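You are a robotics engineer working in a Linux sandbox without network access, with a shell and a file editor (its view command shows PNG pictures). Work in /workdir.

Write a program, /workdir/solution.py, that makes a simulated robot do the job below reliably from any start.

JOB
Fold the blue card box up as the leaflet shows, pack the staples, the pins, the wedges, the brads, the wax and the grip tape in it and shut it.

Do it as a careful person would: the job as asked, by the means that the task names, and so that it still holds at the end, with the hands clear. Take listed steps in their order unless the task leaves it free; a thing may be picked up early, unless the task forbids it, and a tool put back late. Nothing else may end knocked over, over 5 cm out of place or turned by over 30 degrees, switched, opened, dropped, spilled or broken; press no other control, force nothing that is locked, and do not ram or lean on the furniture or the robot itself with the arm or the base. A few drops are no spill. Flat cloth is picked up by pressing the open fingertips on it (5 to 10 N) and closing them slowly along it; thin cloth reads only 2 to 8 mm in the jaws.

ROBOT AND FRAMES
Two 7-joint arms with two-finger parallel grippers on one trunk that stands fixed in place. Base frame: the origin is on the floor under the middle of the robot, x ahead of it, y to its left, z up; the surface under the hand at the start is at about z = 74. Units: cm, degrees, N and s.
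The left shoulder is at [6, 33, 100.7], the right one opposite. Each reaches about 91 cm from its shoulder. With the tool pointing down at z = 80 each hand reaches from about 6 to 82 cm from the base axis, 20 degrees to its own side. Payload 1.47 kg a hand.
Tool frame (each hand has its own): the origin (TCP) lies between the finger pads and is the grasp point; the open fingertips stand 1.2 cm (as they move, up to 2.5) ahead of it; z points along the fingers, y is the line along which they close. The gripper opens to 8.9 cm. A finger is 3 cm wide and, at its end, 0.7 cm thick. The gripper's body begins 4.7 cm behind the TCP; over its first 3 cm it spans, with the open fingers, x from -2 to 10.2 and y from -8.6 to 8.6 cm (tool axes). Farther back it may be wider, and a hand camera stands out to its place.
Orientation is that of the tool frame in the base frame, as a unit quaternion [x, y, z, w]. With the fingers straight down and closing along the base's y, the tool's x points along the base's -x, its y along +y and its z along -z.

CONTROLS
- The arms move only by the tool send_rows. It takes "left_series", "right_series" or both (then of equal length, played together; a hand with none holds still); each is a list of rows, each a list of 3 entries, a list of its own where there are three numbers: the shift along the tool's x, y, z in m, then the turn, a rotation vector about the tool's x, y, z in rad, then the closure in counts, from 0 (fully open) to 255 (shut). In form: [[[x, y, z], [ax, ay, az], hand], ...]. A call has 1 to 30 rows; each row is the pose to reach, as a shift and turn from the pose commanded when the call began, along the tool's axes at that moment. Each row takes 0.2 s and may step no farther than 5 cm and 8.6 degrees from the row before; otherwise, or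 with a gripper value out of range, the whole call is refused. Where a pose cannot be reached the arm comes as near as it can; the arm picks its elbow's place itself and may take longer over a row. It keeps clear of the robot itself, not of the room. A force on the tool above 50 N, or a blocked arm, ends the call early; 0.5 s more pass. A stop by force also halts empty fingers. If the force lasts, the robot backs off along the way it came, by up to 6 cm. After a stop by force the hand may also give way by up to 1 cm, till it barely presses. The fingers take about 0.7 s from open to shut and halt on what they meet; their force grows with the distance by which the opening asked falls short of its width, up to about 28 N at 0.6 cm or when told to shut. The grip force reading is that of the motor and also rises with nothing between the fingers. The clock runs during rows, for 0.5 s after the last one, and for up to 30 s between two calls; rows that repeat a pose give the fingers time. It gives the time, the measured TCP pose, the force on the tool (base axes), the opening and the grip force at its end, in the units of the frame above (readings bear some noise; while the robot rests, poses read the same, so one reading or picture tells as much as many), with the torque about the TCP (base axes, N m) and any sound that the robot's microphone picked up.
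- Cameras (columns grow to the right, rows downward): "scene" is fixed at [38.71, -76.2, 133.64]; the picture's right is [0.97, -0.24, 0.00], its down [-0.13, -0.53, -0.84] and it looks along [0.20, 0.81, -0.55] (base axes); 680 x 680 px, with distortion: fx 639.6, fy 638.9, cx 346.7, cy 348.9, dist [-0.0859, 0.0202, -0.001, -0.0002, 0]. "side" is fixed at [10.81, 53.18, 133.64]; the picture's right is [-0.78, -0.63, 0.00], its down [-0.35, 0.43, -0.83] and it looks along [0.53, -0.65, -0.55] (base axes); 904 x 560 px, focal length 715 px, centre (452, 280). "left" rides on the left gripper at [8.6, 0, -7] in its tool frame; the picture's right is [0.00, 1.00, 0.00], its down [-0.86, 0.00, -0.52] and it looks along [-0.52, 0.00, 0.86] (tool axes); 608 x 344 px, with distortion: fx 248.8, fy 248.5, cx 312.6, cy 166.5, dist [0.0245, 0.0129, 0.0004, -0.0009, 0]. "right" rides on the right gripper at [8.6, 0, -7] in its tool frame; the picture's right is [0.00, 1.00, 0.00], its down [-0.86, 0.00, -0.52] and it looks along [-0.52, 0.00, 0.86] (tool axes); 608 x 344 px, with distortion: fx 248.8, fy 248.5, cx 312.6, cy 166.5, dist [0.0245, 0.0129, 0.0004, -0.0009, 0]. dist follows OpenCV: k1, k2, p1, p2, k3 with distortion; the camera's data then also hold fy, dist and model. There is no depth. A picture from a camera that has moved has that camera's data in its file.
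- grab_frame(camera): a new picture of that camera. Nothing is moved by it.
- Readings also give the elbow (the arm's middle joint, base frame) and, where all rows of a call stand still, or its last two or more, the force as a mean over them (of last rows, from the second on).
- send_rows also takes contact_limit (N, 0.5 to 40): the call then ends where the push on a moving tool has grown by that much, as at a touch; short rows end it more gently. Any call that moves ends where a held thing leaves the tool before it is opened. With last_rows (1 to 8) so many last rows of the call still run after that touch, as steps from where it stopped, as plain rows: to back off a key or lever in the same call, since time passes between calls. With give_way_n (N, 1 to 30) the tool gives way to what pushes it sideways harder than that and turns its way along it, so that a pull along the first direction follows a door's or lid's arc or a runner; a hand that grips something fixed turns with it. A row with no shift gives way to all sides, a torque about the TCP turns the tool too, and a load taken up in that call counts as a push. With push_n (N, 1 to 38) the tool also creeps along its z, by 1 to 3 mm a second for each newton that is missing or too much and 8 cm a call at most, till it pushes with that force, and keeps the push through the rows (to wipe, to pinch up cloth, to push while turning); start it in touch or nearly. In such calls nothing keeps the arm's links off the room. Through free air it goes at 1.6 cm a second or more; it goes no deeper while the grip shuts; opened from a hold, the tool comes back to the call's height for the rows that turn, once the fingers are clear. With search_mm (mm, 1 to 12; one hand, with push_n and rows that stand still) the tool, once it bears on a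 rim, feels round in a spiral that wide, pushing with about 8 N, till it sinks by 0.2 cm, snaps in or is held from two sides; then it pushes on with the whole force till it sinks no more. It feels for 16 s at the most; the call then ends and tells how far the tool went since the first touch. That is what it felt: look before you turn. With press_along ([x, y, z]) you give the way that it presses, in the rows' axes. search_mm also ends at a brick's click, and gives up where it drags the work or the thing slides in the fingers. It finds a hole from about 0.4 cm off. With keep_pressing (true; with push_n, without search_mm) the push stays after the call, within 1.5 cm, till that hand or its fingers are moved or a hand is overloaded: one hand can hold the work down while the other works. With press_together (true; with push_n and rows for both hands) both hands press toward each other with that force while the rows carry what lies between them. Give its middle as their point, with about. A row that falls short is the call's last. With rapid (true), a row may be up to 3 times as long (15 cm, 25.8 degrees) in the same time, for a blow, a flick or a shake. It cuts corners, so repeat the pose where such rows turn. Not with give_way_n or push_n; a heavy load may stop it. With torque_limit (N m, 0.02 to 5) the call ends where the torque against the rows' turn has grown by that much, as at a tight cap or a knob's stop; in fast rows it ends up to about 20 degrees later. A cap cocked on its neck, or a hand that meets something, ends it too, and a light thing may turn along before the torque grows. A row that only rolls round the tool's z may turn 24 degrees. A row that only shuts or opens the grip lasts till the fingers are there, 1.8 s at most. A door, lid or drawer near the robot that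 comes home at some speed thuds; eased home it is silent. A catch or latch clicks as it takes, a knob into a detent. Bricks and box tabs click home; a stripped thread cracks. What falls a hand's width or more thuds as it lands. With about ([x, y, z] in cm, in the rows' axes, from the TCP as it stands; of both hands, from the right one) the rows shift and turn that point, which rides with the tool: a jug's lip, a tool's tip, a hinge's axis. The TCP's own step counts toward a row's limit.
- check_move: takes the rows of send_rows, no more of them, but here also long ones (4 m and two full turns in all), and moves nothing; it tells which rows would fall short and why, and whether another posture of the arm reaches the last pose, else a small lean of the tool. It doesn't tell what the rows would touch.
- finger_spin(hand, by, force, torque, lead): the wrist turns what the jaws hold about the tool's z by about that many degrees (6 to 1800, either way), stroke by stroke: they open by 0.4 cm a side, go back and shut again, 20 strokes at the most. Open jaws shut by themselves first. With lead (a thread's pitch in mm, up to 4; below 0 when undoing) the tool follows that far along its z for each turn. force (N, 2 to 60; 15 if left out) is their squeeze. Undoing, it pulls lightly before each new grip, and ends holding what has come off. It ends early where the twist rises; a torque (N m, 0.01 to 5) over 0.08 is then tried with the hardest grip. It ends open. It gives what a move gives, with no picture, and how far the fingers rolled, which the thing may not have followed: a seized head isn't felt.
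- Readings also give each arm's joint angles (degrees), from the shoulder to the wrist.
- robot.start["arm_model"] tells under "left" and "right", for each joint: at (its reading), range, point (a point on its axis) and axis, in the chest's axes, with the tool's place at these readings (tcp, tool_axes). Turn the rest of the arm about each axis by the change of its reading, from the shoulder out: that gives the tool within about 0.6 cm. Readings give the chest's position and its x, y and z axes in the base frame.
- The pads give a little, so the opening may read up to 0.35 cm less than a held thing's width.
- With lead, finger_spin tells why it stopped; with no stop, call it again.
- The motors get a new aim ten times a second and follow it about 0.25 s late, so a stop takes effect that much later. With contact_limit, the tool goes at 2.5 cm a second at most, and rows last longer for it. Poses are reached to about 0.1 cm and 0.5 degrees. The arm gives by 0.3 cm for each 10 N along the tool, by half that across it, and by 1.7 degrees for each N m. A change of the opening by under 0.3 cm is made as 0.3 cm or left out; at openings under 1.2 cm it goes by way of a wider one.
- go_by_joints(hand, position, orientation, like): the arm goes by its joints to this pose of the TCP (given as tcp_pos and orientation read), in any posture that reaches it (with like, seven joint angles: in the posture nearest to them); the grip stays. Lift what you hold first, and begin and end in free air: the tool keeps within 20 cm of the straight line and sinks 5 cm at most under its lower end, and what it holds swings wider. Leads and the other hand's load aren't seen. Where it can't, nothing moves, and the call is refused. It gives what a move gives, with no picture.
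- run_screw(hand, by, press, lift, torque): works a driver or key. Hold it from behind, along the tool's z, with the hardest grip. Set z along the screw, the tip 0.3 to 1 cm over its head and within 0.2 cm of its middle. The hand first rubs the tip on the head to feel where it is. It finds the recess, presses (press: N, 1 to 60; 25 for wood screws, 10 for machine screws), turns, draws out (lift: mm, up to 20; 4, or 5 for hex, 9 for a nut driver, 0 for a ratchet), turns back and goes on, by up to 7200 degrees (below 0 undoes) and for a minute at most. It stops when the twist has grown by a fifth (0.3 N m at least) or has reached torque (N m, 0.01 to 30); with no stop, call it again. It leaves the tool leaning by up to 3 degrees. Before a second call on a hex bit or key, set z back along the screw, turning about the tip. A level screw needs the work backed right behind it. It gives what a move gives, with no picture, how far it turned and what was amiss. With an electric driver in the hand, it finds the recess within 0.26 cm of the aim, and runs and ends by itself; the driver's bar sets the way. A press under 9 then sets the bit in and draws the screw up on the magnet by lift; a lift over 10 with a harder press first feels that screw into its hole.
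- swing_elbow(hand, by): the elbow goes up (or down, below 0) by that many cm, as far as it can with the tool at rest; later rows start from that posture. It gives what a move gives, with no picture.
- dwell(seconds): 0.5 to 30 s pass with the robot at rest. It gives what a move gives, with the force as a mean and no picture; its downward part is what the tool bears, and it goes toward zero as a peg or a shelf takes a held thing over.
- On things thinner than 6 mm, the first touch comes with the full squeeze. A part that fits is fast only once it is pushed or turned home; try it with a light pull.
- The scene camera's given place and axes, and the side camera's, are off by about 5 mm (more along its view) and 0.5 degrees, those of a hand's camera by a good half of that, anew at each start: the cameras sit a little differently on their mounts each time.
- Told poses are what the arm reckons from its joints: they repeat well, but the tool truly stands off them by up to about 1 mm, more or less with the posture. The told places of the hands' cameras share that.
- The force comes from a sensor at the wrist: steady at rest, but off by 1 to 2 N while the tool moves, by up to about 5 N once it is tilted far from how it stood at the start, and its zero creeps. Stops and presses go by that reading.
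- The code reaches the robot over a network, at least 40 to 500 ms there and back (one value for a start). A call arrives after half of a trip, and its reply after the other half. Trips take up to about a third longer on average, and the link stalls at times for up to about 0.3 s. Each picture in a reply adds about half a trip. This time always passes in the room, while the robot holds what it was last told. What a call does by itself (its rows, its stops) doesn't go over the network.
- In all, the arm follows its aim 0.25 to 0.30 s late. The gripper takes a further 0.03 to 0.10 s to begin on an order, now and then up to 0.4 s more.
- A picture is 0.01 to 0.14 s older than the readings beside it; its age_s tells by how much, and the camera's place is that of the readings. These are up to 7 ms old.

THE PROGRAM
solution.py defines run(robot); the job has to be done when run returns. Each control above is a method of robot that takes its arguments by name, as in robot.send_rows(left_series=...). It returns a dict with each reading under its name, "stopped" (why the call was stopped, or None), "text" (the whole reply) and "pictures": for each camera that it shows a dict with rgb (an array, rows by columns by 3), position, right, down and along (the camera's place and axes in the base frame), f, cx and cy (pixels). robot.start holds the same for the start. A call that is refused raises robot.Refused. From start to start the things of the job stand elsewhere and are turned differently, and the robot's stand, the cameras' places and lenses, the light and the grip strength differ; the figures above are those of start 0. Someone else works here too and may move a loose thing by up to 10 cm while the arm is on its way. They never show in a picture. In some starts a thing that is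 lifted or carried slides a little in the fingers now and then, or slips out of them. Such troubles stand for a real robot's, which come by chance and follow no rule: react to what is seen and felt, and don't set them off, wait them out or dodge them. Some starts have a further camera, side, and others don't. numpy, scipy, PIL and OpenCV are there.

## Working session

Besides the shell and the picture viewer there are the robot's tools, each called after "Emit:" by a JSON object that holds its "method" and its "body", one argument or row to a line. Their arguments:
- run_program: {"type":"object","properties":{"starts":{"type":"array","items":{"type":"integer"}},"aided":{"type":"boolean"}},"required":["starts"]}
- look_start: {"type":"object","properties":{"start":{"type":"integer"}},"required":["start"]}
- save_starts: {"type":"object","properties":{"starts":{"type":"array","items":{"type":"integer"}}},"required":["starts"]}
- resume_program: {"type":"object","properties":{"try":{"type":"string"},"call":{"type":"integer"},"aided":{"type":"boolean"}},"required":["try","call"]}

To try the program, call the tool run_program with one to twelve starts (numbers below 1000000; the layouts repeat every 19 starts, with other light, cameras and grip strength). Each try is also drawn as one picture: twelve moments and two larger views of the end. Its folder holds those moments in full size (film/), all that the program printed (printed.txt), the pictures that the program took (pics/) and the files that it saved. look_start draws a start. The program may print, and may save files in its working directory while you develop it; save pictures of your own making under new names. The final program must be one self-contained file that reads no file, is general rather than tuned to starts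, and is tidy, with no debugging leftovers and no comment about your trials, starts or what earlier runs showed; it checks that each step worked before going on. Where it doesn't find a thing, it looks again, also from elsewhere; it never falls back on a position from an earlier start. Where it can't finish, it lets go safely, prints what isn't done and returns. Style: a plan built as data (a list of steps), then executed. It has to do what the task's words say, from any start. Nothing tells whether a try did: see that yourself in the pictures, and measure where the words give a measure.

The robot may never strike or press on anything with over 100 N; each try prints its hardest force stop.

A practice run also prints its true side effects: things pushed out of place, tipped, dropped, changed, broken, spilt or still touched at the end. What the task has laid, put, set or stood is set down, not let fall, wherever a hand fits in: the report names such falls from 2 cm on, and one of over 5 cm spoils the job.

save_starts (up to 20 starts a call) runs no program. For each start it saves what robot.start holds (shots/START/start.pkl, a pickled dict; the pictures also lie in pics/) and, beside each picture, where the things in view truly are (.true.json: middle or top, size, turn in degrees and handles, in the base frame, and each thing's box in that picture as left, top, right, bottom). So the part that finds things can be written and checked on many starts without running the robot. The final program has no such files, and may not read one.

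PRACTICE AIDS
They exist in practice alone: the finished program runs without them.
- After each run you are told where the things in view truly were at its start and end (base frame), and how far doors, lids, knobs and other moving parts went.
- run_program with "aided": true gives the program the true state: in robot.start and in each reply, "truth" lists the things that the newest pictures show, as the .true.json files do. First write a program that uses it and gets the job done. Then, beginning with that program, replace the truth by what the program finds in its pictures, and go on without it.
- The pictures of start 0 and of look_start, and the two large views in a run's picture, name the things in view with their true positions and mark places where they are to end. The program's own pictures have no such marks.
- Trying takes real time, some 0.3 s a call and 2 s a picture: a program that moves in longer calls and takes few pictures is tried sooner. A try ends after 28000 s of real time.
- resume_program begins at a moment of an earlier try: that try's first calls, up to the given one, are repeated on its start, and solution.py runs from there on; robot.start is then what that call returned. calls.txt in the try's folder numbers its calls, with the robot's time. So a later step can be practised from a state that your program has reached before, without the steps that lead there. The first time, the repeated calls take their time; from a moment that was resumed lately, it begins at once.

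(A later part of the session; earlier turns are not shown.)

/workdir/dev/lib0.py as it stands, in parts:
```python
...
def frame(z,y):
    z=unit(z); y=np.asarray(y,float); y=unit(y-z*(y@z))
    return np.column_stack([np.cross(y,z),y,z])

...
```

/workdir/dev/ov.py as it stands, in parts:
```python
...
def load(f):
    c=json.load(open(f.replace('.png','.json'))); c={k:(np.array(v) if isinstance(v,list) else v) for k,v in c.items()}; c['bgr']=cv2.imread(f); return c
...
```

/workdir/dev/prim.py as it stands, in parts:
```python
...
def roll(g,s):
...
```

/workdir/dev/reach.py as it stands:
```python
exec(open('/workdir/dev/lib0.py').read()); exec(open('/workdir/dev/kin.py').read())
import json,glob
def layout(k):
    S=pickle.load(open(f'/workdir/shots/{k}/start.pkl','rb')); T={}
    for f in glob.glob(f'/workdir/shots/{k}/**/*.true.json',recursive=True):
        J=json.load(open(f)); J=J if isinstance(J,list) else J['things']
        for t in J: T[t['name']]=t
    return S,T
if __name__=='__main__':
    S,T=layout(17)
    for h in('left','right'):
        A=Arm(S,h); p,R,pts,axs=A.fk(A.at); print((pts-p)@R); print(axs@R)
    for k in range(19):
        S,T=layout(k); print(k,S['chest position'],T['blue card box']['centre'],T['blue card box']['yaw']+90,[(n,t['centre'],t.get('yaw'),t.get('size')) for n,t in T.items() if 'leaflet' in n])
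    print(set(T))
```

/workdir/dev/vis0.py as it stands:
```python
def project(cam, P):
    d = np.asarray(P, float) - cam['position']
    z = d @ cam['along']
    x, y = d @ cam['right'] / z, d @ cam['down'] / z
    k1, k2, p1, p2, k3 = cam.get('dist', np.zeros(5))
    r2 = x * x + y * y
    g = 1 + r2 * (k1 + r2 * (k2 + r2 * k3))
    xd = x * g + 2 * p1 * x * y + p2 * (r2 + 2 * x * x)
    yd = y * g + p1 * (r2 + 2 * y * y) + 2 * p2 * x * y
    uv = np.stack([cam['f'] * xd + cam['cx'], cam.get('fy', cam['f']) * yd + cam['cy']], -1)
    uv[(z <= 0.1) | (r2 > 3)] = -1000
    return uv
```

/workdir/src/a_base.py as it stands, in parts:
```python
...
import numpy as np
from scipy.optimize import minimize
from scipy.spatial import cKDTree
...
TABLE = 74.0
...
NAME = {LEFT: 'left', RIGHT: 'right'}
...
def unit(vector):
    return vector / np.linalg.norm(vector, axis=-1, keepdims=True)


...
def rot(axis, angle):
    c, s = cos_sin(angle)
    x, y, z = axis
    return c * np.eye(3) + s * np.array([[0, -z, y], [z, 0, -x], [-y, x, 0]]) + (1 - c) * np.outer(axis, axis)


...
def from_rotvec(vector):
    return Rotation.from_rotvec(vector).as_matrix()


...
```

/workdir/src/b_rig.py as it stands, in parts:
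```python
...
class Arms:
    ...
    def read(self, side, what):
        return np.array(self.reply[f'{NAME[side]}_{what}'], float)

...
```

```bash
cd /workdir/dev; cat lab.py; cat kin.py; cat sheet.py; cat lay.py; ls ../runs | tail -20; ls ../shots/17 ../shots/17/pics
```

```text
import glob, os
HAND={1:'left',-1:'right'}
class Lab2(Lab):
    """keeps commanded state across resume"""
    def __init__(s,robot,frm=None):
        Lab.__init__(s,robot); s.log={}; s.off={'left':np.zeros(3),'right':np.zeros(3)}; s.k=0
        if frm:
            L=pickle.load(open(f'/workdir/runs/{frm}/state.pkl','rb'))
            t=min(L,key=lambda t:abs(t-robot.start['time'])); print('resumed',t,robot.start['time'])
            s.cmd,s.grip,s.c,s.Rb,s.off=L[t]; s.log={k:v for k,v in L.items() if k<=t}
    def save(s):
        s.log[s.last['time']]=(dict(s.cmd),dict(s.grip),s.c,s.Rb,dict(s.off)); pickle.dump(s.log,open('state.pkl','wb'))
    def play(s,paths,**kw):
        r=Lab.play(s,paths,**kw)
        ex=[(k,v) for k,v in r.items() if 'out of reach' in k or not (k.startswith(('left','right','chest')) or k in('time','text','stopped','pictures','truth'))]
        ex+=[l for l in r['text'].split('\n') if 'click' in l or 'thud' in l]
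        if ex or r['stopped']: print('   !!',r['time'],ex,r['stopped'])
        for h in paths:
            if any(k.startswith(h+' hand out of') for k in r): s.cmd[h]=s.pose(h)
        goal={h:(*s.cmd[h],s.grip[h]) for h in s.cmd}; goal.update({h:p[-1] for h,p in paths.items()})
        if r['stopped'] and 'measured one' in r['stopped']:
            for h in s.cmd: s.cmd[h]=s.pose(h)
        s.save()
        if r['stopped'] and 'left the tool' in r['stopped']: return s.move(step=1,**goal)
        return r
    def seq(s,step=1.0,turn=6.0,hold=0,kw={},**keys):
        """keys: hand -> list of (pos,R,w,side[,x]) in the box frame; the finger point is interpolated"""
        paths={}
        for h,ks in keys.items():
            path=[]; p0,R0=s.cmd[h]; w0=float(np.interp(-s.grip[h],[-255,-238,-220,-200,-180,-150,-120,-90,-60,-30,0],[0,0.6,1.2,1.87,2.6,3.69,4.68,5.8,6.81,7.88,8.89]))
            for k in ks:
                pos,R,w,side=k[:4]; x=k[4] if len(k)>4 else 0
                a=s.Rb.T@(p0+R0@[x,side*w0/2,tiplen(w0)]-s.c); Ra=s.Rb.T@R0; rv=Rot.from_matrix(Ra.T@R).as_rotvec()
                p1=s.P(h,pos,R,w,side,x)[0]
                n=max(1,int(np.ceil(max(np.linalg.norm(np.array(pos)-a),np.linalg.norm(p1-p0))/step)),int(np.ceil(np.degrees(np.linalg.norm(rv))/turn)))
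                for t in np.arange(1,n+1)/n:
                    path.append(s.P(h,a+(np.array(pos)-a)*t,Ra@Rot.from_rotvec(rv*t).as_matrix(),w0+(w-w0)*t,side,x))
                p0,R0=path[-1][:2]; w0=w
            paths[h]=path
        n=max(map(len,paths.values()))+hold
        return s.play({h:p+[p[-1]]*(n-len(p)) for h,p in paths.items()},**kw)
    def jump(s,h,pos,R,like,w=0,side=0):
        p,R,_=s.P(h,pos,R,w,side); gbj(s,h,p,R,like); s.save()
    def look(s,tag='',cams=('scene',),rebox=False):
        T={}
        for c in cams:
            r=s.robot.grab_frame(camera=c); s.k+=1
            im=r['pictures'][c]; P=s.c+[0,0,8]
            uv=project(im,P[None])[0]; sc=im['f']/np.linalg.norm(P-im['position'])*21
            if c in('left','right'): out=cv2.resize(im['rgb'][:,:,::-1],(480,272)); out=np.vstack([out,np.zeros((88,480,3),np.uint8)])
            else:
                M=np.array([[240/sc,0,240-uv[0]*240/sc],[0,240/sc,190-uv[1]*240/sc]]); out=cv2.warpAffine(im['rgb'][:,:,::-1],M,(480,360),flags=cv2.INTER_CUBIC)
            cv2.putText(out,f'{s.k} {tag}',(4,16),0,0.55,(0,255,255),2); cv2.imwrite('v%03d.png'%s.k,out)
            for t in r.get('truth',[]): T[t['name'].replace('blue card box ','')]=t
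        b=T.get('blue card box'); d=''
        if b:
            d=(s.Rb.T@(np.array(b['centre'])-s.c))[:2].round(1),round(b['yaw']+90-math.degrees(math.atan2(s.Rb[1,0],s.Rb[0,0]))),b['tilt']
            if rebox: s.c=np.array(b['centre'][:2]+[74.0]); s.Rb=rot(Z,b['yaw']+90)
        sh=lambda n:''.join(w[0] for w in n.split())
        print(f'[{s.k}] {tag} t={s.last["time"]:.0f}',' '.join(f'{sh(n)}={t["now"]:.0f}' for n,t in sorted(T.items()) if 'now' in t and abs(t['now'])>0.5 and not (abs(t['now']-90)<2.5 and sh(n) in('fw','iw','wt','lfe','rfe','ls','rs','lbe','rbe'))),d)
        return T
FAR=rot(Z,180)@DOWN
def lean(R,du=0,dv=0):
    """top of the hand leans toward +u / +v by these degrees"""
    return rot(Y,du)@rot(X,-dv)@R
class Arm:
    """Kinematics of one arm in the base frame."""
    def __init__(s, start, hand):
        m = start['arm_model'][hand]
        chest, axes = np.array(start['chest position']), np.array(start['chest axes']).T
        s.at = np.radians(m['at']); s.range = np.radians(m['range'])
        s.point = chest + np.array(m['point']) @ axes.T
        s.axis = np.array([unit(axes @ a) for a in m['axis']])
        s.tcp = chest + axes @ m['tcp']
        s.tool = Rot.from_matrix(axes @ np.array(m['tool_axes']).T).as_matrix()
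        s.K = np.array([np.cross(np.eye(3), a) for a in s.axis])
        s.K2 = s.K @ s.K
    def fk(s, q):
        d = q - s.at
        T = np.eye(3) + np.sin(d)[:, None, None] * s.K + (1 - np.cos(d))[:, None, None] * s.K2
        R, t = np.eye(3), np.zeros(3)
        pts, axs = np.empty((7, 3)), np.empty((7, 3))
        for i in range(7):
            pts[i] = R @ s.point[i] + t; axs[i] = R @ s.axis[i]
            R = R @ T[i]; t = pts[i] - R @ s.point[i]
        return R @ s.tcp + t, R @ s.tool, pts, axs
    def ik(s, p, R, q, iters=40, margin=0.03):
        q = q.copy()
        for _ in range(iters):
            pc, Rc, pts, axs = s.fk(q)
            e = np.r_[p - pc, 30 * Rot.from_matrix(R @ Rc.T).as_rotvec()]
            err = np.linalg.norm(e)
            if err < 0.02: break
            J = np.vstack([np.cross(axs, pc - pts).T, 30 * axs.T])
            free = np.ones(7)
            for _ in range(2):
                Jf = J * free
                dq = Jf.T @ np.linalg.solve(Jf @ Jf.T + 2.0 * np.eye(6), e)
                hit = ((q + dq < s.range[:, 0] + margin) | (q + dq > s.range[:, 1] - margin)) & (free > 0)
                if not hit.any(): break
                free[hit] = 0
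            q = np.clip(q + dq * min(1, 0.3 / (np.abs(dq).max() + 1e-9)), s.range[:, 0] + margin, s.range[:, 1] - margin)
        return q, err
import sys,glob,cv2,numpy as np
d=sorted(glob.glob('/workdir/runs/*'))[-1] if len(sys.argv)<2 or sys.argv[1]=='-' else glob.glob(f'/workdir/runs/{sys.argv[1]}*')[0]
fs=sorted(glob.glob(d+'/v[0-9]*.png'))
if len(sys.argv)>2: fs=[d+'/v%03d.png'%int(a) for a in sys.argv[2:]]
import os
ims=[cv2.imread(f) for f in fs if os.path.exists(f)][:16]; n=min(4,len(ims))
while len(ims)%n: ims.append(0*ims[0])
cv2.imwrite('/tmp/m.png',np.vstack([np.hstack(ims[i:i+n]) for i in range(0,len(ims),n)]))
exec(open('/workdir/dev/reach.py').read().split("if __name__")[0]); exec(open('/workdir/dev/vis0.py').read())
tiles=[]
for k in range(19):
    S,T=layout(k); b=T['blue card box']; c=np.array(b['centre']); Rb=rot(Z,b['yaw']+90)
    out=[]
    for n in('staples','pins','wedges','brads','wax','grip tape'):
        if n in T: p=Rb.T@(np.array(T[n]['centre'])-c); out.append('%s(%.0f,%.0f,%.0f)'%(n[:3],p[0],p[1],(T[n]['yaw']-b['yaw'])%180-90))
        else: out.append(n[:3]+'?')
    print(k,b['centre'][:2],b['yaw']+90,' '.join(out))
    uu,vv=np.meshgrid(np.arange(-28,48,.2),np.arange(38,-38,-.2)); P=np.stack([uu,vv,0*uu],-1).reshape(-1,3)@Rb.T+[c[0],c[1],74]
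    cam=S['pictures']['scene']; uv=project(cam,P).reshape(*uu.shape,2).astype(np.float32)
    im=cv2.remap(np.ascontiguousarray(cam['rgb'][:,:,::-1]),uv[...,0],uv[...,1],cv2.INTER_LINEAR)
    for u in(-20,-15,30,35,40): cv2.line(im,(int((u+28)*5),0),(int((u+28)*5),380),(0,255,255),1)
    cv2.putText(im,str(k),(5,20),0,.7,(0,0,255),2); tiles.append(im)
tiles.append(0*tiles[0])
cv2.imwrite('/tmp/a.png',np.vstack([np.hstack(tiles[i:i+5]) for i in range(0,20,5)]))
021_start17
022_start17
023_start17
024_start17
025_start17
026_start17
027_start17
028_start17
029_start17
030_start17
031_start17
032_start17
033_start0
033_start10
033_start11
033_start13
033_start14
033_start18
033_start3
033_start8
../shots/17:
pics
start.pkl

../shots/17/pics:
000_left.json
000_left.png
000_left.true.json
000_right.json
000_right.png
000_right.true.json
000_scene.json
000_scene.png
000_scene.true.json
000_side.json
000_side.png
000_side.true.json
```

```bash
cd /workdir; cat dev/e9.py dev/e10.py dev/e11.py | head -120; cat shots/17/pics/*scene.true.json | python3 -c "
import sys,json
J=json.load(sys.stdin); J=J if isinstance(J,list) else J['things']
for t in J: print(t)"
```

```text
def run(robot):
    g=Lab2(robot); g.box([43.65,0.25,74.0],2)
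    g.jump('left',[0,16,18],FAR,[30,10,0,120,0,50,20]); g.jump('right',[0,-16,18],FAR,[30,10,0,120,0,50,20])
    fold_side(g,1); g.look('left side',rebox=True)
    fold_side(g,-1); g.look('right side',rebox=True)
    g.seq(step=3,left=[([0,16,10],FAR,0,0)])
    hold_base(g,'right',1,-3,lean(FAR,dv=-25))
    fold_ear(g,1,-1,2.0); g.look('left ear')
    let_go(g,'right',-12)
    hold_base(g,'left',1,3,lean(FAR,dv=25))
    fold_ear(g,-1,-1,1.0); g.look('right ear',('scene','side'))
def run(robot):
    g=Lab2(robot,'021_start17'); g.look('',rebox=True)
    roll(g,1); g.look('done',('scene','side'))
def run(robot):
    g=Lab2(robot,'024_start17'); S=SIDE[1]
    g.seq(step=2,hold=2,left=[([-6.5,0,8],S,0,0),([-6.5,0,5.8],S,0,0)])
    for w in (5.0,4.6,4.2,3.8):
        g.seq(step=0.2,hold=1,left=[([-6.5,0,w],S,0,0)]); g.rp('left'); g.look('press')
    g.seq(step=1,left=[([-6.5,0,8],S,0,0)]); g.look('pressed')
    let_go(g,'right'); g.seq(step=3,right=[([8,-12,12],FAR,4,0)])
    pinch_front(g,1); g.look('pinched')
    fold_ear(g,-1,1,158); g.look('ear')
    release_front(g,1); g.seq(step=3,left=[([0,14,14],FAR,4,0),([8,14,12],FAR,4,0)])
    pinch_front(g,-1)
    fold_ear(g,1,1,158); g.look('ear',('scene','side'))
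{'name': 'blue card box', 'centre': [43.6, 0.2, 74.1], 'size': [17.3, 13.8, 0.3], 'yaw': -88.0, 'tilt': 0, 'foot_top_z': [74.0, 74.3], 'box': [264, 365, 371, 448]}
{'name': 'staples', 'centre': [39.2, 21.8, 74.9], 'size': [4.6, 3.2, 1.8], 'yaw': -104.0, 'tilt': 0, 'foot_top_z': [74.0, 75.8], 'box': [267, 316, 289, 338]}
{'name': 'blue card box inside', 'top': [43.8, 0.2, 74.3], 'size': [14.6, 10.1], 'yaw': -88.0}
{'name': 'pins', 'centre': [71.4, -16.6, 74.9], 'size': [4.6, 3.2, 1.8], 'yaw': -67.0, 'tilt': 0, 'foot_top_z': [74.0, 75.8], 'box': [514, 439, 558, 478]}
{'name': 'wedges', 'centre': [31.6, 24.2, 74.9], 'size': [4.6, 3.2, 1.8], 'yaw': -45.0, 'tilt': 0, 'foot_top_z': [74.0, 75.8], 'box': [220, 312, 251, 334]}
{'name': 'brads', 'centre': [56.2, -18.8, 74.9], 'size': [4.6, 3.2, 1.8], 'yaw': 31.0, 'tilt': 0, 'foot_top_z': [74.0, 75.8], 'box': [405, 462, 450, 502]}
{'name': 'wax', 'centre': [47.7, -22.3, 74.9], 'size': [4.0, 4.0, 1.8], 'yaw': -1.0, 'tilt': 0, 'foot_top_z': [74.0, 75.8], 'box': [348, 493, 382, 528]}
{'name': 'grip tape', 'centre': [46.8, 25.9, 74.9], 'size': [4.0, 4.0, 1.8], 'yaw': -151.0, 'tilt': 0, 'foot_top_z': [74.0, 75.8], 'box': [308, 303, 329, 322]}
{'name': 'blue card box left back ear', 'centre': [52.5, 11.5, 74.1], 'handles': [[54.6, 10.6, 74.1]], 'moves': 'turns', 'axis': [0.03, -1.0, 0.0], 'pivot': [49.8, 11.5, 74.1], 'now': 0.0, 'shut_open': [90.0, 0.0], 'box': [343, 348, 381, 365]}
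{'name': 'blue card box left lid wing', 'centre': [61.7, 10.8, 74.1], 'handles': [[62.8, 12.2, 74.1]], 'moves': 'turns', 'axis': [1.0, 0.03, 0.0], 'pivot': [61.5, 9.0, 74.1], 'now': 0.0, 'shut_open': [90.0, 0.0], 'box': [383, 345, 451, 363]}
{'name': 'blue card box right side', 'centre': [44.0, -10.9, 74.1], 'moves': 'turns', 'axis': [-1.0, -0.03, 0.0], 'pivot': [43.9, -8.5, 74.1], 'now': 0.0, 'shut_open': [90.0, 0.0], 'box': [273, 435, 376, 472]}
{'name': 'blue card box left side', 'centre': [43.3, 11.3, 74.1], 'moves': 'turns', 'axis': [1.0, 0.03, 0.0], 'pivot': [43.3, 8.8, 74.1], 'now': 0.0, 'shut_open': [90.0, 0.0], 'box': [264, 349, 348, 373]}
{'name': 'blue card box right front ear', 'centre': [34.5, -11.2, 74.1], 'handles': [[32.2, -10.8, 74.1]], 'moves': 'turns', 'axis': [-0.03, 1.0, 0.0], 'pivot': [37.4, -11.1, 74.1], 'now': -0.0, 'shut_open': [90.0, 0.0], 'box': [229, 447, 277, 474]}
{'name': 'blue card box right back ear', 'centre': [53.2, -10.6, 74.1], 'handles': [[55.3, -10.1, 74.1]], 'moves': 'turns', 'axis': [0.03, -1.0, 0.0], 'pivot': [50.5, -10.7, 74.1], 'now': 0.0, 'shut_open': [90.0, 0.0], 'box': [369, 432, 414, 459]}
{'name': 'blue card box lid', 'centre': [61.7, 0.8, 74.1], 'moves': 'turns', 'axis': [0.03, -1.0, 0.0], 'pivot': [55.3, 0.6, 74.1], 'now': -0.0, 'shut_open': [90.0, 0.0], 'box': [380, 356, 490, 430]}
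{'name': 'blue card box back wall', 'centre': [52.9, 0.5, 74.1], 'moves': 'turns', 'axis': [0.03, -1.0, 0.0], 'pivot': [50.5, 0.4, 74.1], 'now': -0.0, 'shut_open': [90.0, 0.0], 'box': [349, 362, 405, 436]}
```

```bash
cd /workdir; cat > /tmp/show.py <<'E'
import pickle,cv2,numpy as np,sys
pics,T=pickle.load(open(f'/workdir/runs/033_start{sys.argv[1]}/pics.pkl','rb'))
rows=[np.hstack([P[n]['rgb'][:,:,::-1] for n in('left','right')]) for P in pics]
cv2.imwrite('/tmp/m.png',np.vstack(rows))
print([k for k in pics[0]])
E
python3 /tmp/show.py 0; ls runs/030_start17 runs/030_start17/pics | head -80
```

```text
['scene', 'right', 'left', 'side']
runs/030_start17:
calls.txt
film
film.png
pics
printed.txt
solution.py
state.pkl
v001.png
v002.png
v003.png
v004.png
v005.png
v006.png
v007.png
v008.png
v009.png
v010.png
v011.png
v012.png
v013.png
v014.png
v015.png
v016.png
v017.png
v018.png
v019.png
v020.png
v021.png

runs/030_start17/pics:
249_scene.json
249_scene.png
253_left.json
253_left.png
257_left.json
257_left.png
263_left.json
263_left.png
266_right.json
266_right.png
270_right.json
270_right.png
276_right.json
276_right.png
279_left.json
279_left.png
283_left.json
283_left.png
288_left.json
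288_left.png
291_right.json
291_right.png
296_right.json
296_right.png
301_right.json
301_right.png
304_right.json
304_right.png
308_right.json
308_right.png
314_right.json
314_right.png
317_left.json
317_left.png
321_left.json
321_left.png
326_left.json
326_left.png
328_scene.json
328_scene.png
329_side.json
329_side.png
```

View /tmp/m.png

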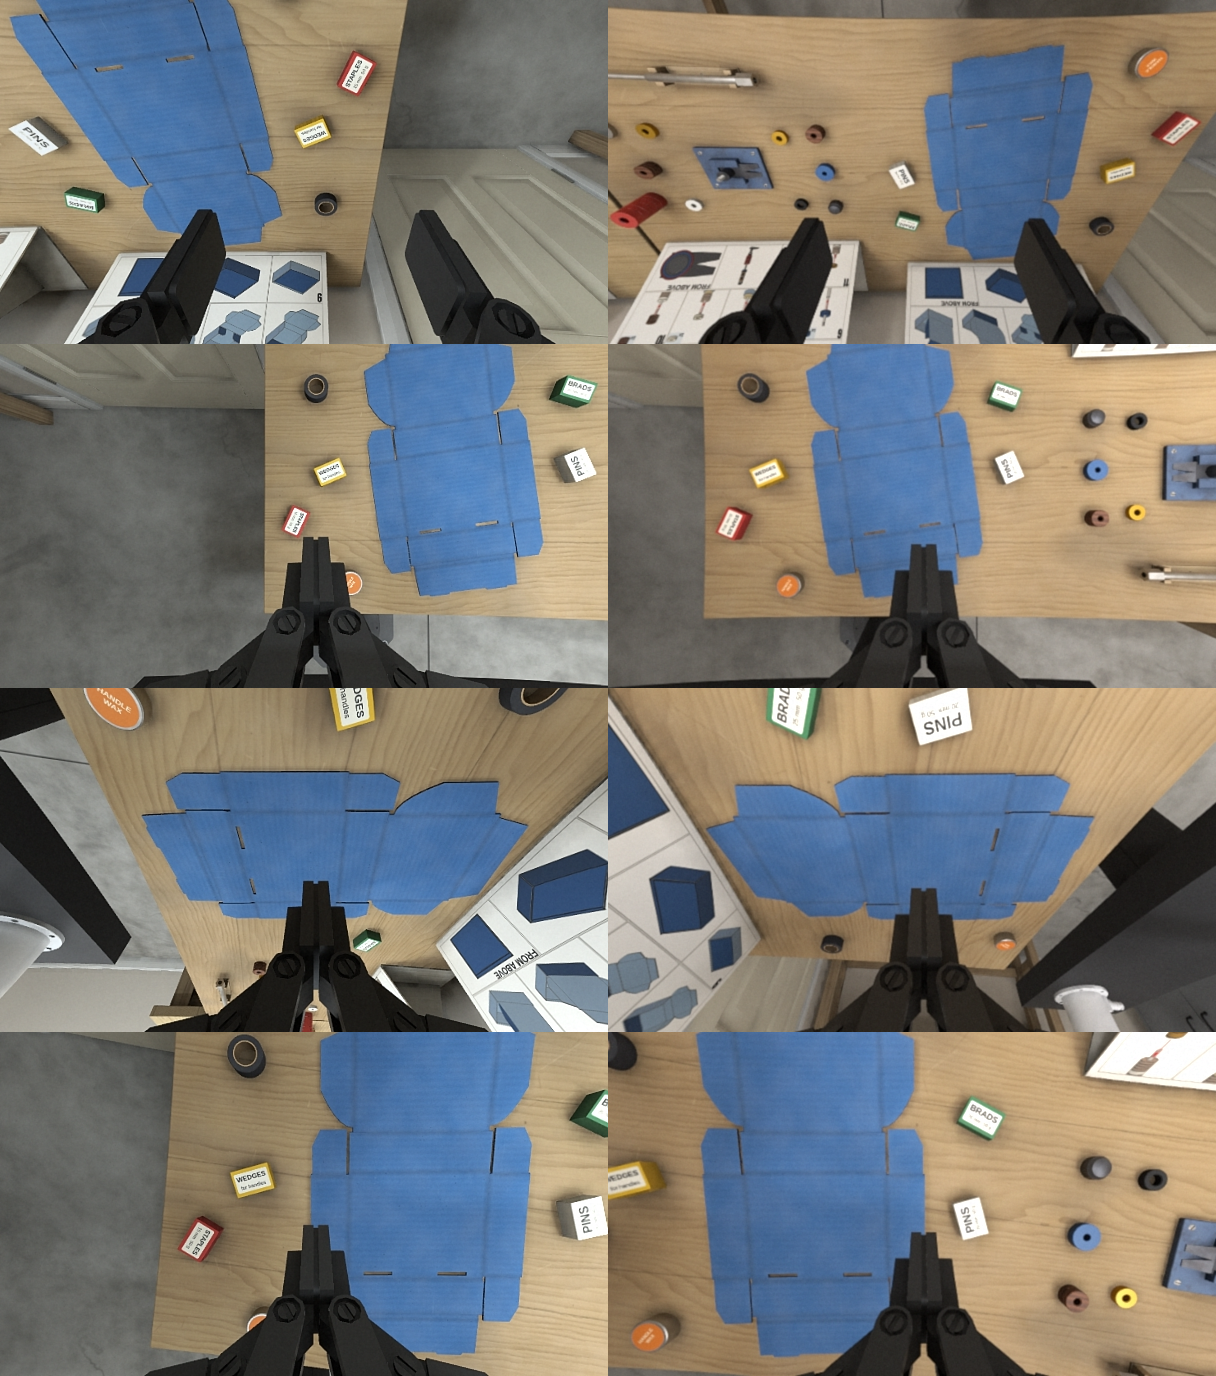

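View /workdir/start0/pics/000_scene.png

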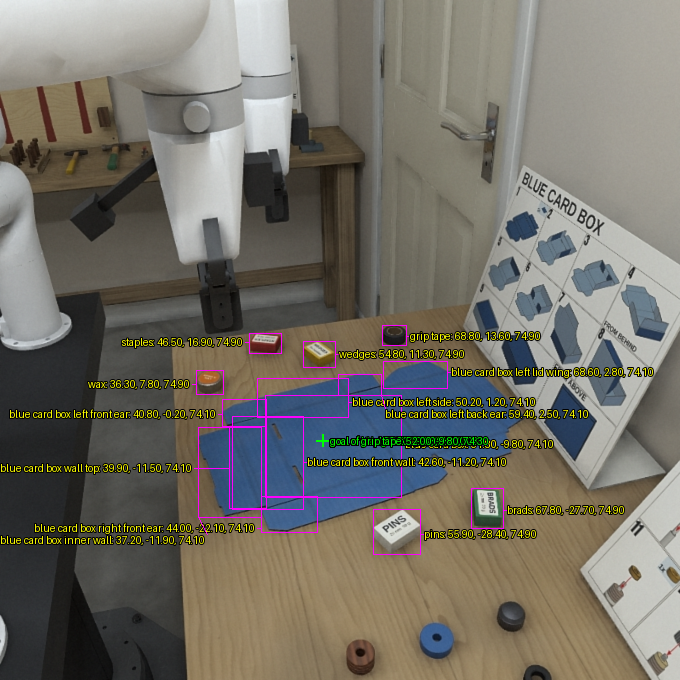

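```bash
cd /workdir/src; cat > c_card.py <<'E'


# ---------------------------------------------------------------------------- pictures

class View:
    """One picture.  `mount` corrects its camera's place (cm) and turn (degrees), in the camera's axes."""

    def __init__(self, picture, camera):
        self.camera, self.picture = camera, picture
        self.rgb = np.asarray(picture['rgb'], np.float32)
        red, _, blue = np.moveaxis(self.rgb, 2, 0)
        self.blueness = blue - red
        self.dark = self.rgb.max(2) < 62
        is_blue = self.blueness > 0.18 * (blue + red) + 6
        self.evidence = np.where(is_blue, 1, np.where(self.dark, 0, -1)).astype(np.float32)
        self.remount(np.zeros(6))

    def remount(self, mount):
        axes = np.array([self.picture[name] for name in ('right', 'down', 'along')]).T
        self.eye = self.picture['position'] + axes @ mount[:3]
        self.axes = axes @ from_rotvec(np.radians(mount[3:]))

    def project(self, points):
        """Pixels of points of the base frame; those behind the camera come to lie far outside."""
        x, y, z = np.moveaxis((points - self.eye) @ self.axes, -1, 0)
        x, y = x / np.maximum(z, 0.5), y / np.maximum(z, 0.5)
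        k1, k2, p1, p2, _ = self.picture.get('dist', np.zeros(5))
        r2 = np.minimum(x * x + y * y, 2.5)
        gain = 1 + r2 * (k1 + r2 * k2) + 2 * np.clip(p1 * y + p2 * x, -0.01, 0.01)
        return np.stack([self.picture['cx'] + self.picture['f'] * (x * gain + p2 * r2),
                         self.picture['cy'] + self.picture.get('fy', self.picture['f']) * (y * gain + p1 * r2)], -1)

    def cover(self, outlines):
        mask = np.zeros(self.dark.shape, np.uint8)
        for outline in outlines:
            cv2.fillPoly(mask, [np.round(outline * 8).astype(np.int32)], 1, shift=3)
        return mask


def sample(image, pixels, outside=0.0):
    """The picture's values at these pixels, interpolated."""
    return map_coordinates(image, [pixels[..., 1], pixels[..., 0]], np.float32, order=1, cval=outside)


# ---------------------------------------------------------------------------- the card

def both_sides(*corners):
    return [*corners, *((u, -v) for u, v in reversed(corners))]


# The flat blank: each panel's parent, a point and the axis of its crease, and its outline.
PANELS = {
    'floor': (None, (0, 0), Y, both_sides((-6.9, 8.65), (6.9, 8.65))),
    'front wall': ('floor', (-6.9, 0), Y, both_sides((-11.7, 8.6), (-6.9, 8.6))),
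    'wall top': ('front wall', (-11.7, 0), Y, both_sides((-12.33, 8.3), (-11.7, 8.3))),
    'inner wall': ('wall top', (-12.33, 0), Y, both_sides(
        (-16.8, 2.9), (-17.15, 2.9), (-17.15, 6.4), (-16.8, 6.4), (-16.8, 8.05), (-12.33, 8.05))),
    'back wall': ('floor', (6.9, 0), -Y, both_sides((6.9, 8.6), (11.7, 8.6))),
    'lid': ('back wall', (11.7, 0), -Y, both_sides((11.7, 8.15), (24.45, 8.15))),
    'tuck': ('lid', (24.45, 0), -Y, both_sides((24.45, 7.6), (28.3, 6.5))),
}
for _side, _name in NAME.items():
    for _part, _parent, _crease, _axis, _outline in (
            ('side', 'floor', (0, 8.65), X * _side, [(-6.6, 8.65), (-6.6, 13.35), (6.6, 13.35), (6.6, 8.65)]),
            ('front ear', f'{_name} side', (-6.6, 0), Y,
             [(-6.6, 8.9), (-12.45, 8.9), (-12.45, 12.1), (-10.5, 13.15), (-6.6, 13.15)]),
            ('back ear', f'{_name} side', (6.6, 0), -Y,
             [(6.6, 8.9), (12.05, 8.9), (12.05, 12.1), (10.1, 13.15), (6.6, 13.15)]),
            ('wing', 'lid', (0, 8.15), X * _side,
             [(12.4, 8.15), (12.7, 9.7), (13.7, 10.95), (15.1, 11.8), (16.7, 12.1), (22.2, 12.1), (23.6, 8.15)])):
        PANELS[f'{_name} {_part}'] = (_parent, np.multiply(_crease, (1, _side)), _axis, np.multiply(_outline, (1, _side)))
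CREASES = list(PANELS)[1:]


def along_outline(corners, step=0.6):
    """Points along an outline, each followed by one a little farther on."""
    corners, points = np.array(corners, float), []
    for start, end in zip(corners, np.roll(corners, -1, 0)):
        for t in np.linspace(0, 1, math.ceil(np.linalg.norm(end - start) / step), endpoint=False):
            points += [start + t * (end - start), start + t * (end - start) + 0.1 * unit(end - start)]
    return np.pad(points, ((0, 0), (0, 1)))


RIMS = {name: along_outline(panel[3]) for name, panel in PANELS.items()}


def panel_frames(state):
    """The turn and shift that take each panel from the flat blank to the base frame."""
    frames = {'floor': (rot(Z, state['yaw']), np.array([state['x'], state['y'], TABLE + 0.15]))}
    for name in CREASES:
        parent, crease, axis, _ = PANELS[name]
        (turn, shift), fold, pivot = frames[parent], rot(axis, state[name]), np.array([*crease, 0.0])
        frames[name] = (turn @ fold, shift + turn @ (pivot - fold @ pivot))
    return frames


def outlines(frames, view):
    """The pixels of the panels' rims, on the faces that the camera sees."""
    faces = [RIMS[name] @ turn.T + shift + turn[:, 2] * math.copysign(0.15, (view.eye - shift) @ turn[:, 2])
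             for name, (turn, shift) in frames.items()]
    return np.split(view.project(np.vstack(faces)), np.cumsum([len(face) for face in faces[:-1]]))


def find_edges(frames, view, reach):
    """Pairs points of the model's silhouette with the blue's edge, at most `reach` pixels across.

    Returns their numbers, their outward directions, the edge's pixels and how many were sought.
    """
    rims = outlines(frames, view)
    mask, pixels = view.cover(rims), np.vstack(rims)
    at, normal = pixels[::2], unit((pixels[1::2] - pixels[::2]) @ [[0, 1], [-1, 0]] + 1e-9)
    normal *= np.where(sample(mask, at + 3 * normal) > 0.5, -1, 1)[:, None]
    inner, close, outer = (sample(mask, at + k * normal, 0.5) for k in (-3, 1.7, 6))
    hidden = sample(view.evidence, at - 4 * normal) == 0
    numbers = np.flatnonzero((inner > 0.9) & (close < 0.4) & (outer < 0.1) & ~hidden)
    at, normal, steps = at[numbers], normal[numbers], np.arange(-reach, reach + 0.1, 0.25)

    def line(image, shift):
        return sample(image, at[:, None] + (steps + shift)[:, None] * normal[:, None])

    drop = line(view.blueness, -1.2) - line(view.blueness, 1.2)
    drop *= (line(view.evidence, -2.5) > 0.5) & (line(view.evidence, 5) < -0.5)
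    best = np.argmax(drop * (1 - 0.3 * (steps / reach) ** 2), 1)
    found = (drop[np.arange(len(best)), best] > 15) & (np.abs(steps[best]) < reach)
    return 2 * numbers[found], normal[found], (at + steps[best][:, None] * normal)[found], len(numbers)


class Card:
    """Where the box is and how far each crease is folded, as the pictures show it."""

    def __init__(self):
        self.state = {'x': 45.0, 'y': 0.0, 'yaw': 0.0, **dict.fromkeys(CREASES, 0.0)}
        self.mounts = {name: np.zeros(6) for name in NAME.values()}

    def search(self, views, span, swing):
        """Tries places all round the present one, and keeps the one that lies most on blue."""
        frames = panel_frames({**self.state, 'x': 0, 'y': 0, 'yaw': 0})
        points = np.vstack([(0.75 * RIMS[name] + 0.25 * RIMS[name].mean(0))[::14] @ turn.T + shift
                            for name, (turn, shift) in frames.items()])
        steps = np.arange(-span, span + 0.1, 1.2)
        places = np.array([[self.state['x'] + x, self.state['y'] + y, 0] for x in steps for y in steps])
        yaws = self.state['yaw'] + np.arange(-swing, swing + 0.1, 5)
        scores = np.array([sum(sample(view.evidence, view.project(places[:, None] + points @ rot(Z, yaw).T)).sum(1)
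                               for view in views) for yaw in yaws])
        i, j = np.unravel_index(scores.argmax(), scores.shape)
        self.state.update(x=places[j, 0], y=places[j, 1], yaw=yaws[i])

    def agreement(self, views, **changes):
        frames = panel_frames({**self.state, **changes})
        return sum(cv2.sumElems(view.evidence * view.cover(outlines(frames, view)))[0] for view in views)

    def scan(self, views, crease, angles):
        """Sets a crease to that one of the angles whose silhouette agrees best with the pictures."""
        self.state[crease] = max(angles, key=lambda angle: self.agreement(views, **{crease: angle}))

    def fit(self, views, loose=(), calibrate=False):
        """Fits the place, the `loose` creases and maybe the cameras' mounts to the blue's edges.

        Returns the share of the silhouette that then lies on such an edge.
        """
        names = ['x', 'y', 'yaw', *loose]
        start = np.array([*(self.state[name] for name in names), *np.concatenate(list(self.mounts.values()))])
        slack = np.array([3, 3, 10] + [12] * len(loose) + [0.2] * 12)
        free = len(start) if calibrate else len(names)

        def apply(values):
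            self.state.update(zip(names, values))
            self.mounts = dict(zip(self.mounts, values[len(names):].reshape(2, 6)))
            for view in views:
                view.remount(self.mounts[view.camera])
            return panel_frames(self.state)

        def misses(values):
            frames = apply(values)
            return np.concatenate([((np.vstack(outlines(frames, view))[numbers] - edge) * normal).sum(1)
                                   for view, (numbers, normal, edge, _) in zip(views, pairs)])

        values = start.copy()
        for reach in (16, 12, 8, 6, 4, 3):
            frames = apply(values)
            pairs = [find_edges(frames, view, reach) for view in views]
            miss = misses(values)
            slope = np.array([(misses(values + 0.01 * d) - miss) / 0.01 for d in np.eye(len(start))[:free]]).T
            change, hold = np.zeros(free), 4 / slack[:free] ** 2
            for _ in range(8):
                weighted = slope.T / (1 + ((miss + slope @ change) / (reach / 4)) ** 2) ** 2
                change = -np.linalg.solve(weighted @ slope + np.diag(hold), weighted @ miss + hold * (values - start)[:free])
            values[:free] += change
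        return np.sum(np.abs(misses(values)) < 1.8) / max(40, sum(pair[3] for pair in pairs))
E
sed -i 's/^from scipy.optimize import minimize/from scipy.ndimage import map_coordinates\nfrom scipy.optimize import minimize/' a_base.py
cat > /workdir/dev/t1.py <<'E'
import pickle,glob,time,sys
for f in('a_base','b_rig','c_card'): exec(open(f'/workdir/src/{f}.py').read())
def draw(card,v):
    im=np.ascontiguousarray(v.rgb[:,:,::-1].astype(np.uint8)); fr=panel_frames(card.state)
    for o in outlines(fr,v): cv2.polylines(im,[np.round(o*8).astype(np.int32)],True,(0,255,255),1,cv2.LINE_AA,3)
    n,no,e,_=find_edges(fr,v,4)
    for p in e: cv2.circle(im,tuple(np.round(p).astype(int)),1,(0,0,255),-1)
    return im
if __name__=='__main__':
  for d in sorted(glob.glob('/workdir/runs/033*')):
    pics,T=pickle.load(open(d+'/pics.pkl','rb')); b=[t for t in T if t['name']=='blue card box'][0]
    V=[[View(P[n],n) for n in('left','right')] for P in pics]
    c=Card(); t0=time.time(); c.search(V[1],20,60); t1=time.time()
    err=lambda:np.round([c.state['x']-b['centre'][0],c.state['y']-b['centre'][1],c.state['yaw']-b['yaw']-90],2)
    print(d[-7:],'search',err(),round(t1-t0,1),end=' ')
    for vs in V: q=c.fit(vs); print(err(),round(q,2),end=' ')
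    t0=time.time(); q=c.fit(sum(V[:3],[]),calibrate=True); print('\n  cal',err(),round(q,2),round(time.time()-t0,1),np.round(list(c.mounts.values()),2).tolist())
    print('  ',end='')
    for vs in V:
        for v in vs: q=c.fit([v]); print(err(),end=' ')
    print()
E
cd /workdir/dev; python3 t1.py
```

```text
_start0 search [-0.4 -0.6  2. ] 0.6 [0.28 0.4  0.04] 0.78 [-0.06  0.11  0.2 ] 0.9 [0.13 0.2  0.17] 0.92 [ 0.07 -0.31  0.2 ] 0.57 
  cal [0.12 0.02 0.34] 0.95 0.2 [[0.03, 0.13, -0.18, 0.16, -0.07, -0.24], [-0.13, -0.13, 0.01, 0.09, 0.07, -0.15]]
  [0.15 0.24 0.26] [ 0.12 -0.08  0.22] [0.07 0.08 0.34] [ 0.1  -0.1   0.31] [0.12 0.04 0.4 ] [0.13 0.02 0.33] [ 0.07 -0.01  0.32] [ 0.24 -0.25  0.44] 
start10 search [ 0.7 -0.2  3. ] 0.5 [-0.24 -0.16 -0.23] 0.85 [0.08 0.13 0.03] 0.82 [-0.   -0.06 -0.19] 0.75 [ 0.07  0.3  -0.66] 0.6 
  cal [-0.06  0.02 -0.23] 0.93 0.3 [[0.03, 0.29, 0.42, -0.07, 0.0, 0.12], [0.04, 0.06, 0.13, 0.03, 0.13, 0.09]]
  [-0.06  0.07 -0.29] [-0.11 -0.05 -0.24] [-0.05  0.08 -0.2 ] [-0.1  -0.05 -0.2 ] [-0.05  0.03 -0.18] [-0.07 -0.01 -0.23] [-0.12  0.1  -0.19] [-0.15 -0.03 -0.3 ] 
start11 search [-0.5  0.9 -2. ] 0.4 [-0.07 -0.21  0.2 ] 0.9 [-0.03  0.    0.08] 0.58 [ 0.07 -0.1   0.24] 0.84 [-0.17 -0.24  0.04] 0.5 
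  cal [0.05 0.1  0.38] 0.85 0.3 [[0.2, -0.07, 0.29, 0.09, 0.28, -0.11], [0.08, 0.25, -0.1, 0.13, 0.06, -0.1]]
  [0.03 0.14 0.4 ] [-0.05 -0.17  0.61] [0.02 0.18 0.38] [-0.18 -0.08  0.2 ] [0.06 0.11 0.39] [0.06 0.07 0.4 ] [-0.05  0.16  0.37] [-0.18 -0.28  0.3 ] 
start13 search [ 0.2  0.4 -2. ] 0.4 [ 0.05 -0.4   0.43] 0.67 [-0.2   0.45  0.47] 0.69 [-0.13 -0.2   0.04] 0.69 [-0.37  0.1   0.55] 0.47 
  cal [-0.08 -0.05  0.36] 0.92 0.3 [[0.16, -0.12, 0.36, 0.16, 0.31, 0.25], [0.1, 0.05, 0.49, -0.05, 0.19, 0.05]]
  [-0.07 -0.04  0.36] [-0.2  -0.13  0.26] [0.   0.04 0.26] [-0.15 -0.06  0.38] [-0.05 -0.04  0.35] [-0.15 -0.06  0.37] [0.01 0.02 0.37] [-0.1  -0.07  0.34] 
start14 search [-0. -0. -1.] 0.5 [ 0.36 -0.08 -0.39] 0.72 [ 0.11  0.48 -0.73] 0.8 [ 0.26  0.29 -0.69] 0.75 [ 0.01  0.29 -0.6 ] 0.63 
  cal [-0.02  0.12 -0.34] 0.93 0.3 [[0.24, -0.19, 0.51, -0.01, 0.14, 0.2], [0.29, -0.05, 0.06, -0.01, 0.04, -0.31]]
  [-0.04  0.14 -0.28] [-0.03  0.1  -0.41] [-0.02  0.14 -0.28] [-0.01  0.09 -0.42] [-0.03  0.09 -0.26] [ 0.02  0.15 -0.38] [ 0.    0.24 -0.27] [ 0.11 -0.06 -0.35] 
start18 search [-0.1  0.6  1. ] 0.5 [ 0.21 -0.51  0.85] 0.83 [0.04 0.34 0.45] 0.61 [ 0.6  -0.06  0.9 ] 0.59 [ 0.08  0.35 -0.  ] 0.46 
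  cal [ 0.17 -0.13  0.78] 0.8 0.3 [[-0.01, 0.06, 0.68, -0.11, 0.01, 0.08], [0.17, 0.02, 0.08, 0.11, 0.19, 0.07]]
  [ 0.22 -0.12  0.81] [ 0.17 -0.19  0.83] [ 0.29 -0.09  0.8 ] [ 0.06 -0.12  0.7 ] [0.2  0.34 0.49] [ 0.11 -0.16  0.81] [ 0.19 -0.24  0.73] [-0.03 -0.05  0.74] 
_start3 search [-0.5 -0.5  3. ] 0.5 [ 0.39 -0.08  0.11] 0.66 [ 0.21 -0.26  0.23] 0.56 [ 0.28 -0.57  0.24] 0.58 [-0.12  0.52 -0.7 ] 0.42 
  cal [0.   0.01 0.05] 0.91 0.3 [[0.0, 0.0, 0.68, 0.17, -0.07, 0.26], [0.09, 0.15, 0.64, 0.15, -0.04, -0.02]]
  [ 0.11  0.1  -0.24] [ 0.23 -0.23  0.03] [-0.03  0.09  0.01] [-0.07 -0.    0.1 ] [ 0.2  -0.09 -0.04] [-0.   -0.04  0.08] [-0.09  0.04 -0.06] [-0.06 -0.11  0.18] 
_start8 search [-0.2  0.1 -1. ] 0.5 [0.24 0.17 0.18] 0.77 [ 0.11 -0.38  0.35] 0.82 [-0.02  0.24  0.37] 0.61 [ 0.07 -0.48  0.37] 0.51 
  cal [0.03 0.04 0.14] 0.9 0.3 [[-0.11, 0.07, 0.37, -0.01, -0.08, 0.17], [-0.24, 0.04, 0.38, 0.23, -0.19, -0.22]]
  [0.05 0.08 0.15] [ 0.12 -0.11  0.02] [0.05 0.06 0.28] [ 0.01 -0.    0.  ] [0.05 0.04 0.22] [0.   0.02 0.01] [-0.01  0.07  0.24] [-0.2   0.05 -0.16] 
```

```bash
cd /workdir/dev; cat > /tmp/t.py <<'E'
__name__='x'
exec(open('/workdir/dev/t1.py').read())
pics,T=pickle.load(open(f'/workdir/runs/033_start{sys.argv[1]}/pics.pkl','rb'))
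V=[[View(P[n],n) for n in('left','right')] for P in pics]
c=Card(); c.search(V[1],20,60); c.fit(V[1]); c.fit(sum(V[:3],[]),calibrate=True); print(c.fit(sum(V[:3],[]),calibrate=True),c.state['x'],c.state['y'],c.state['yaw'],c.mounts); c.fit(V[3])
cv2.imwrite('/tmp/m.png',cv2.resize(np.vstack([np.hstack([draw(c,v) for v in vs]) for vs in V[1:]]),None,fx=1.5,fy=1.5,interpolation=cv2.INTER_CUBIC))
print([(v.picture['f'],v.picture['dist']) for v in V[0]])
E
python3 /tmp/t.py 18
```

```text
0.8853046594982079 36.02767880332253 5.779511105568846 9.69856820986127 {'left': array([0.02405712, 0.28199394, 1.03155268, 0.09288462, 0.03028238,
       0.04176024]), 'right': array([0.21969332, 0.18408868, 0.05893447, 0.23361346, 0.12116773,
       0.18850651])}
[(248.8, array([ 0.0245,  0.0129,  0.0004, -0.0009,  0.    ])), (248.8, array([ 0.0245,  0.0129,  0.0004, -0.0009,  0.    ]))]
```

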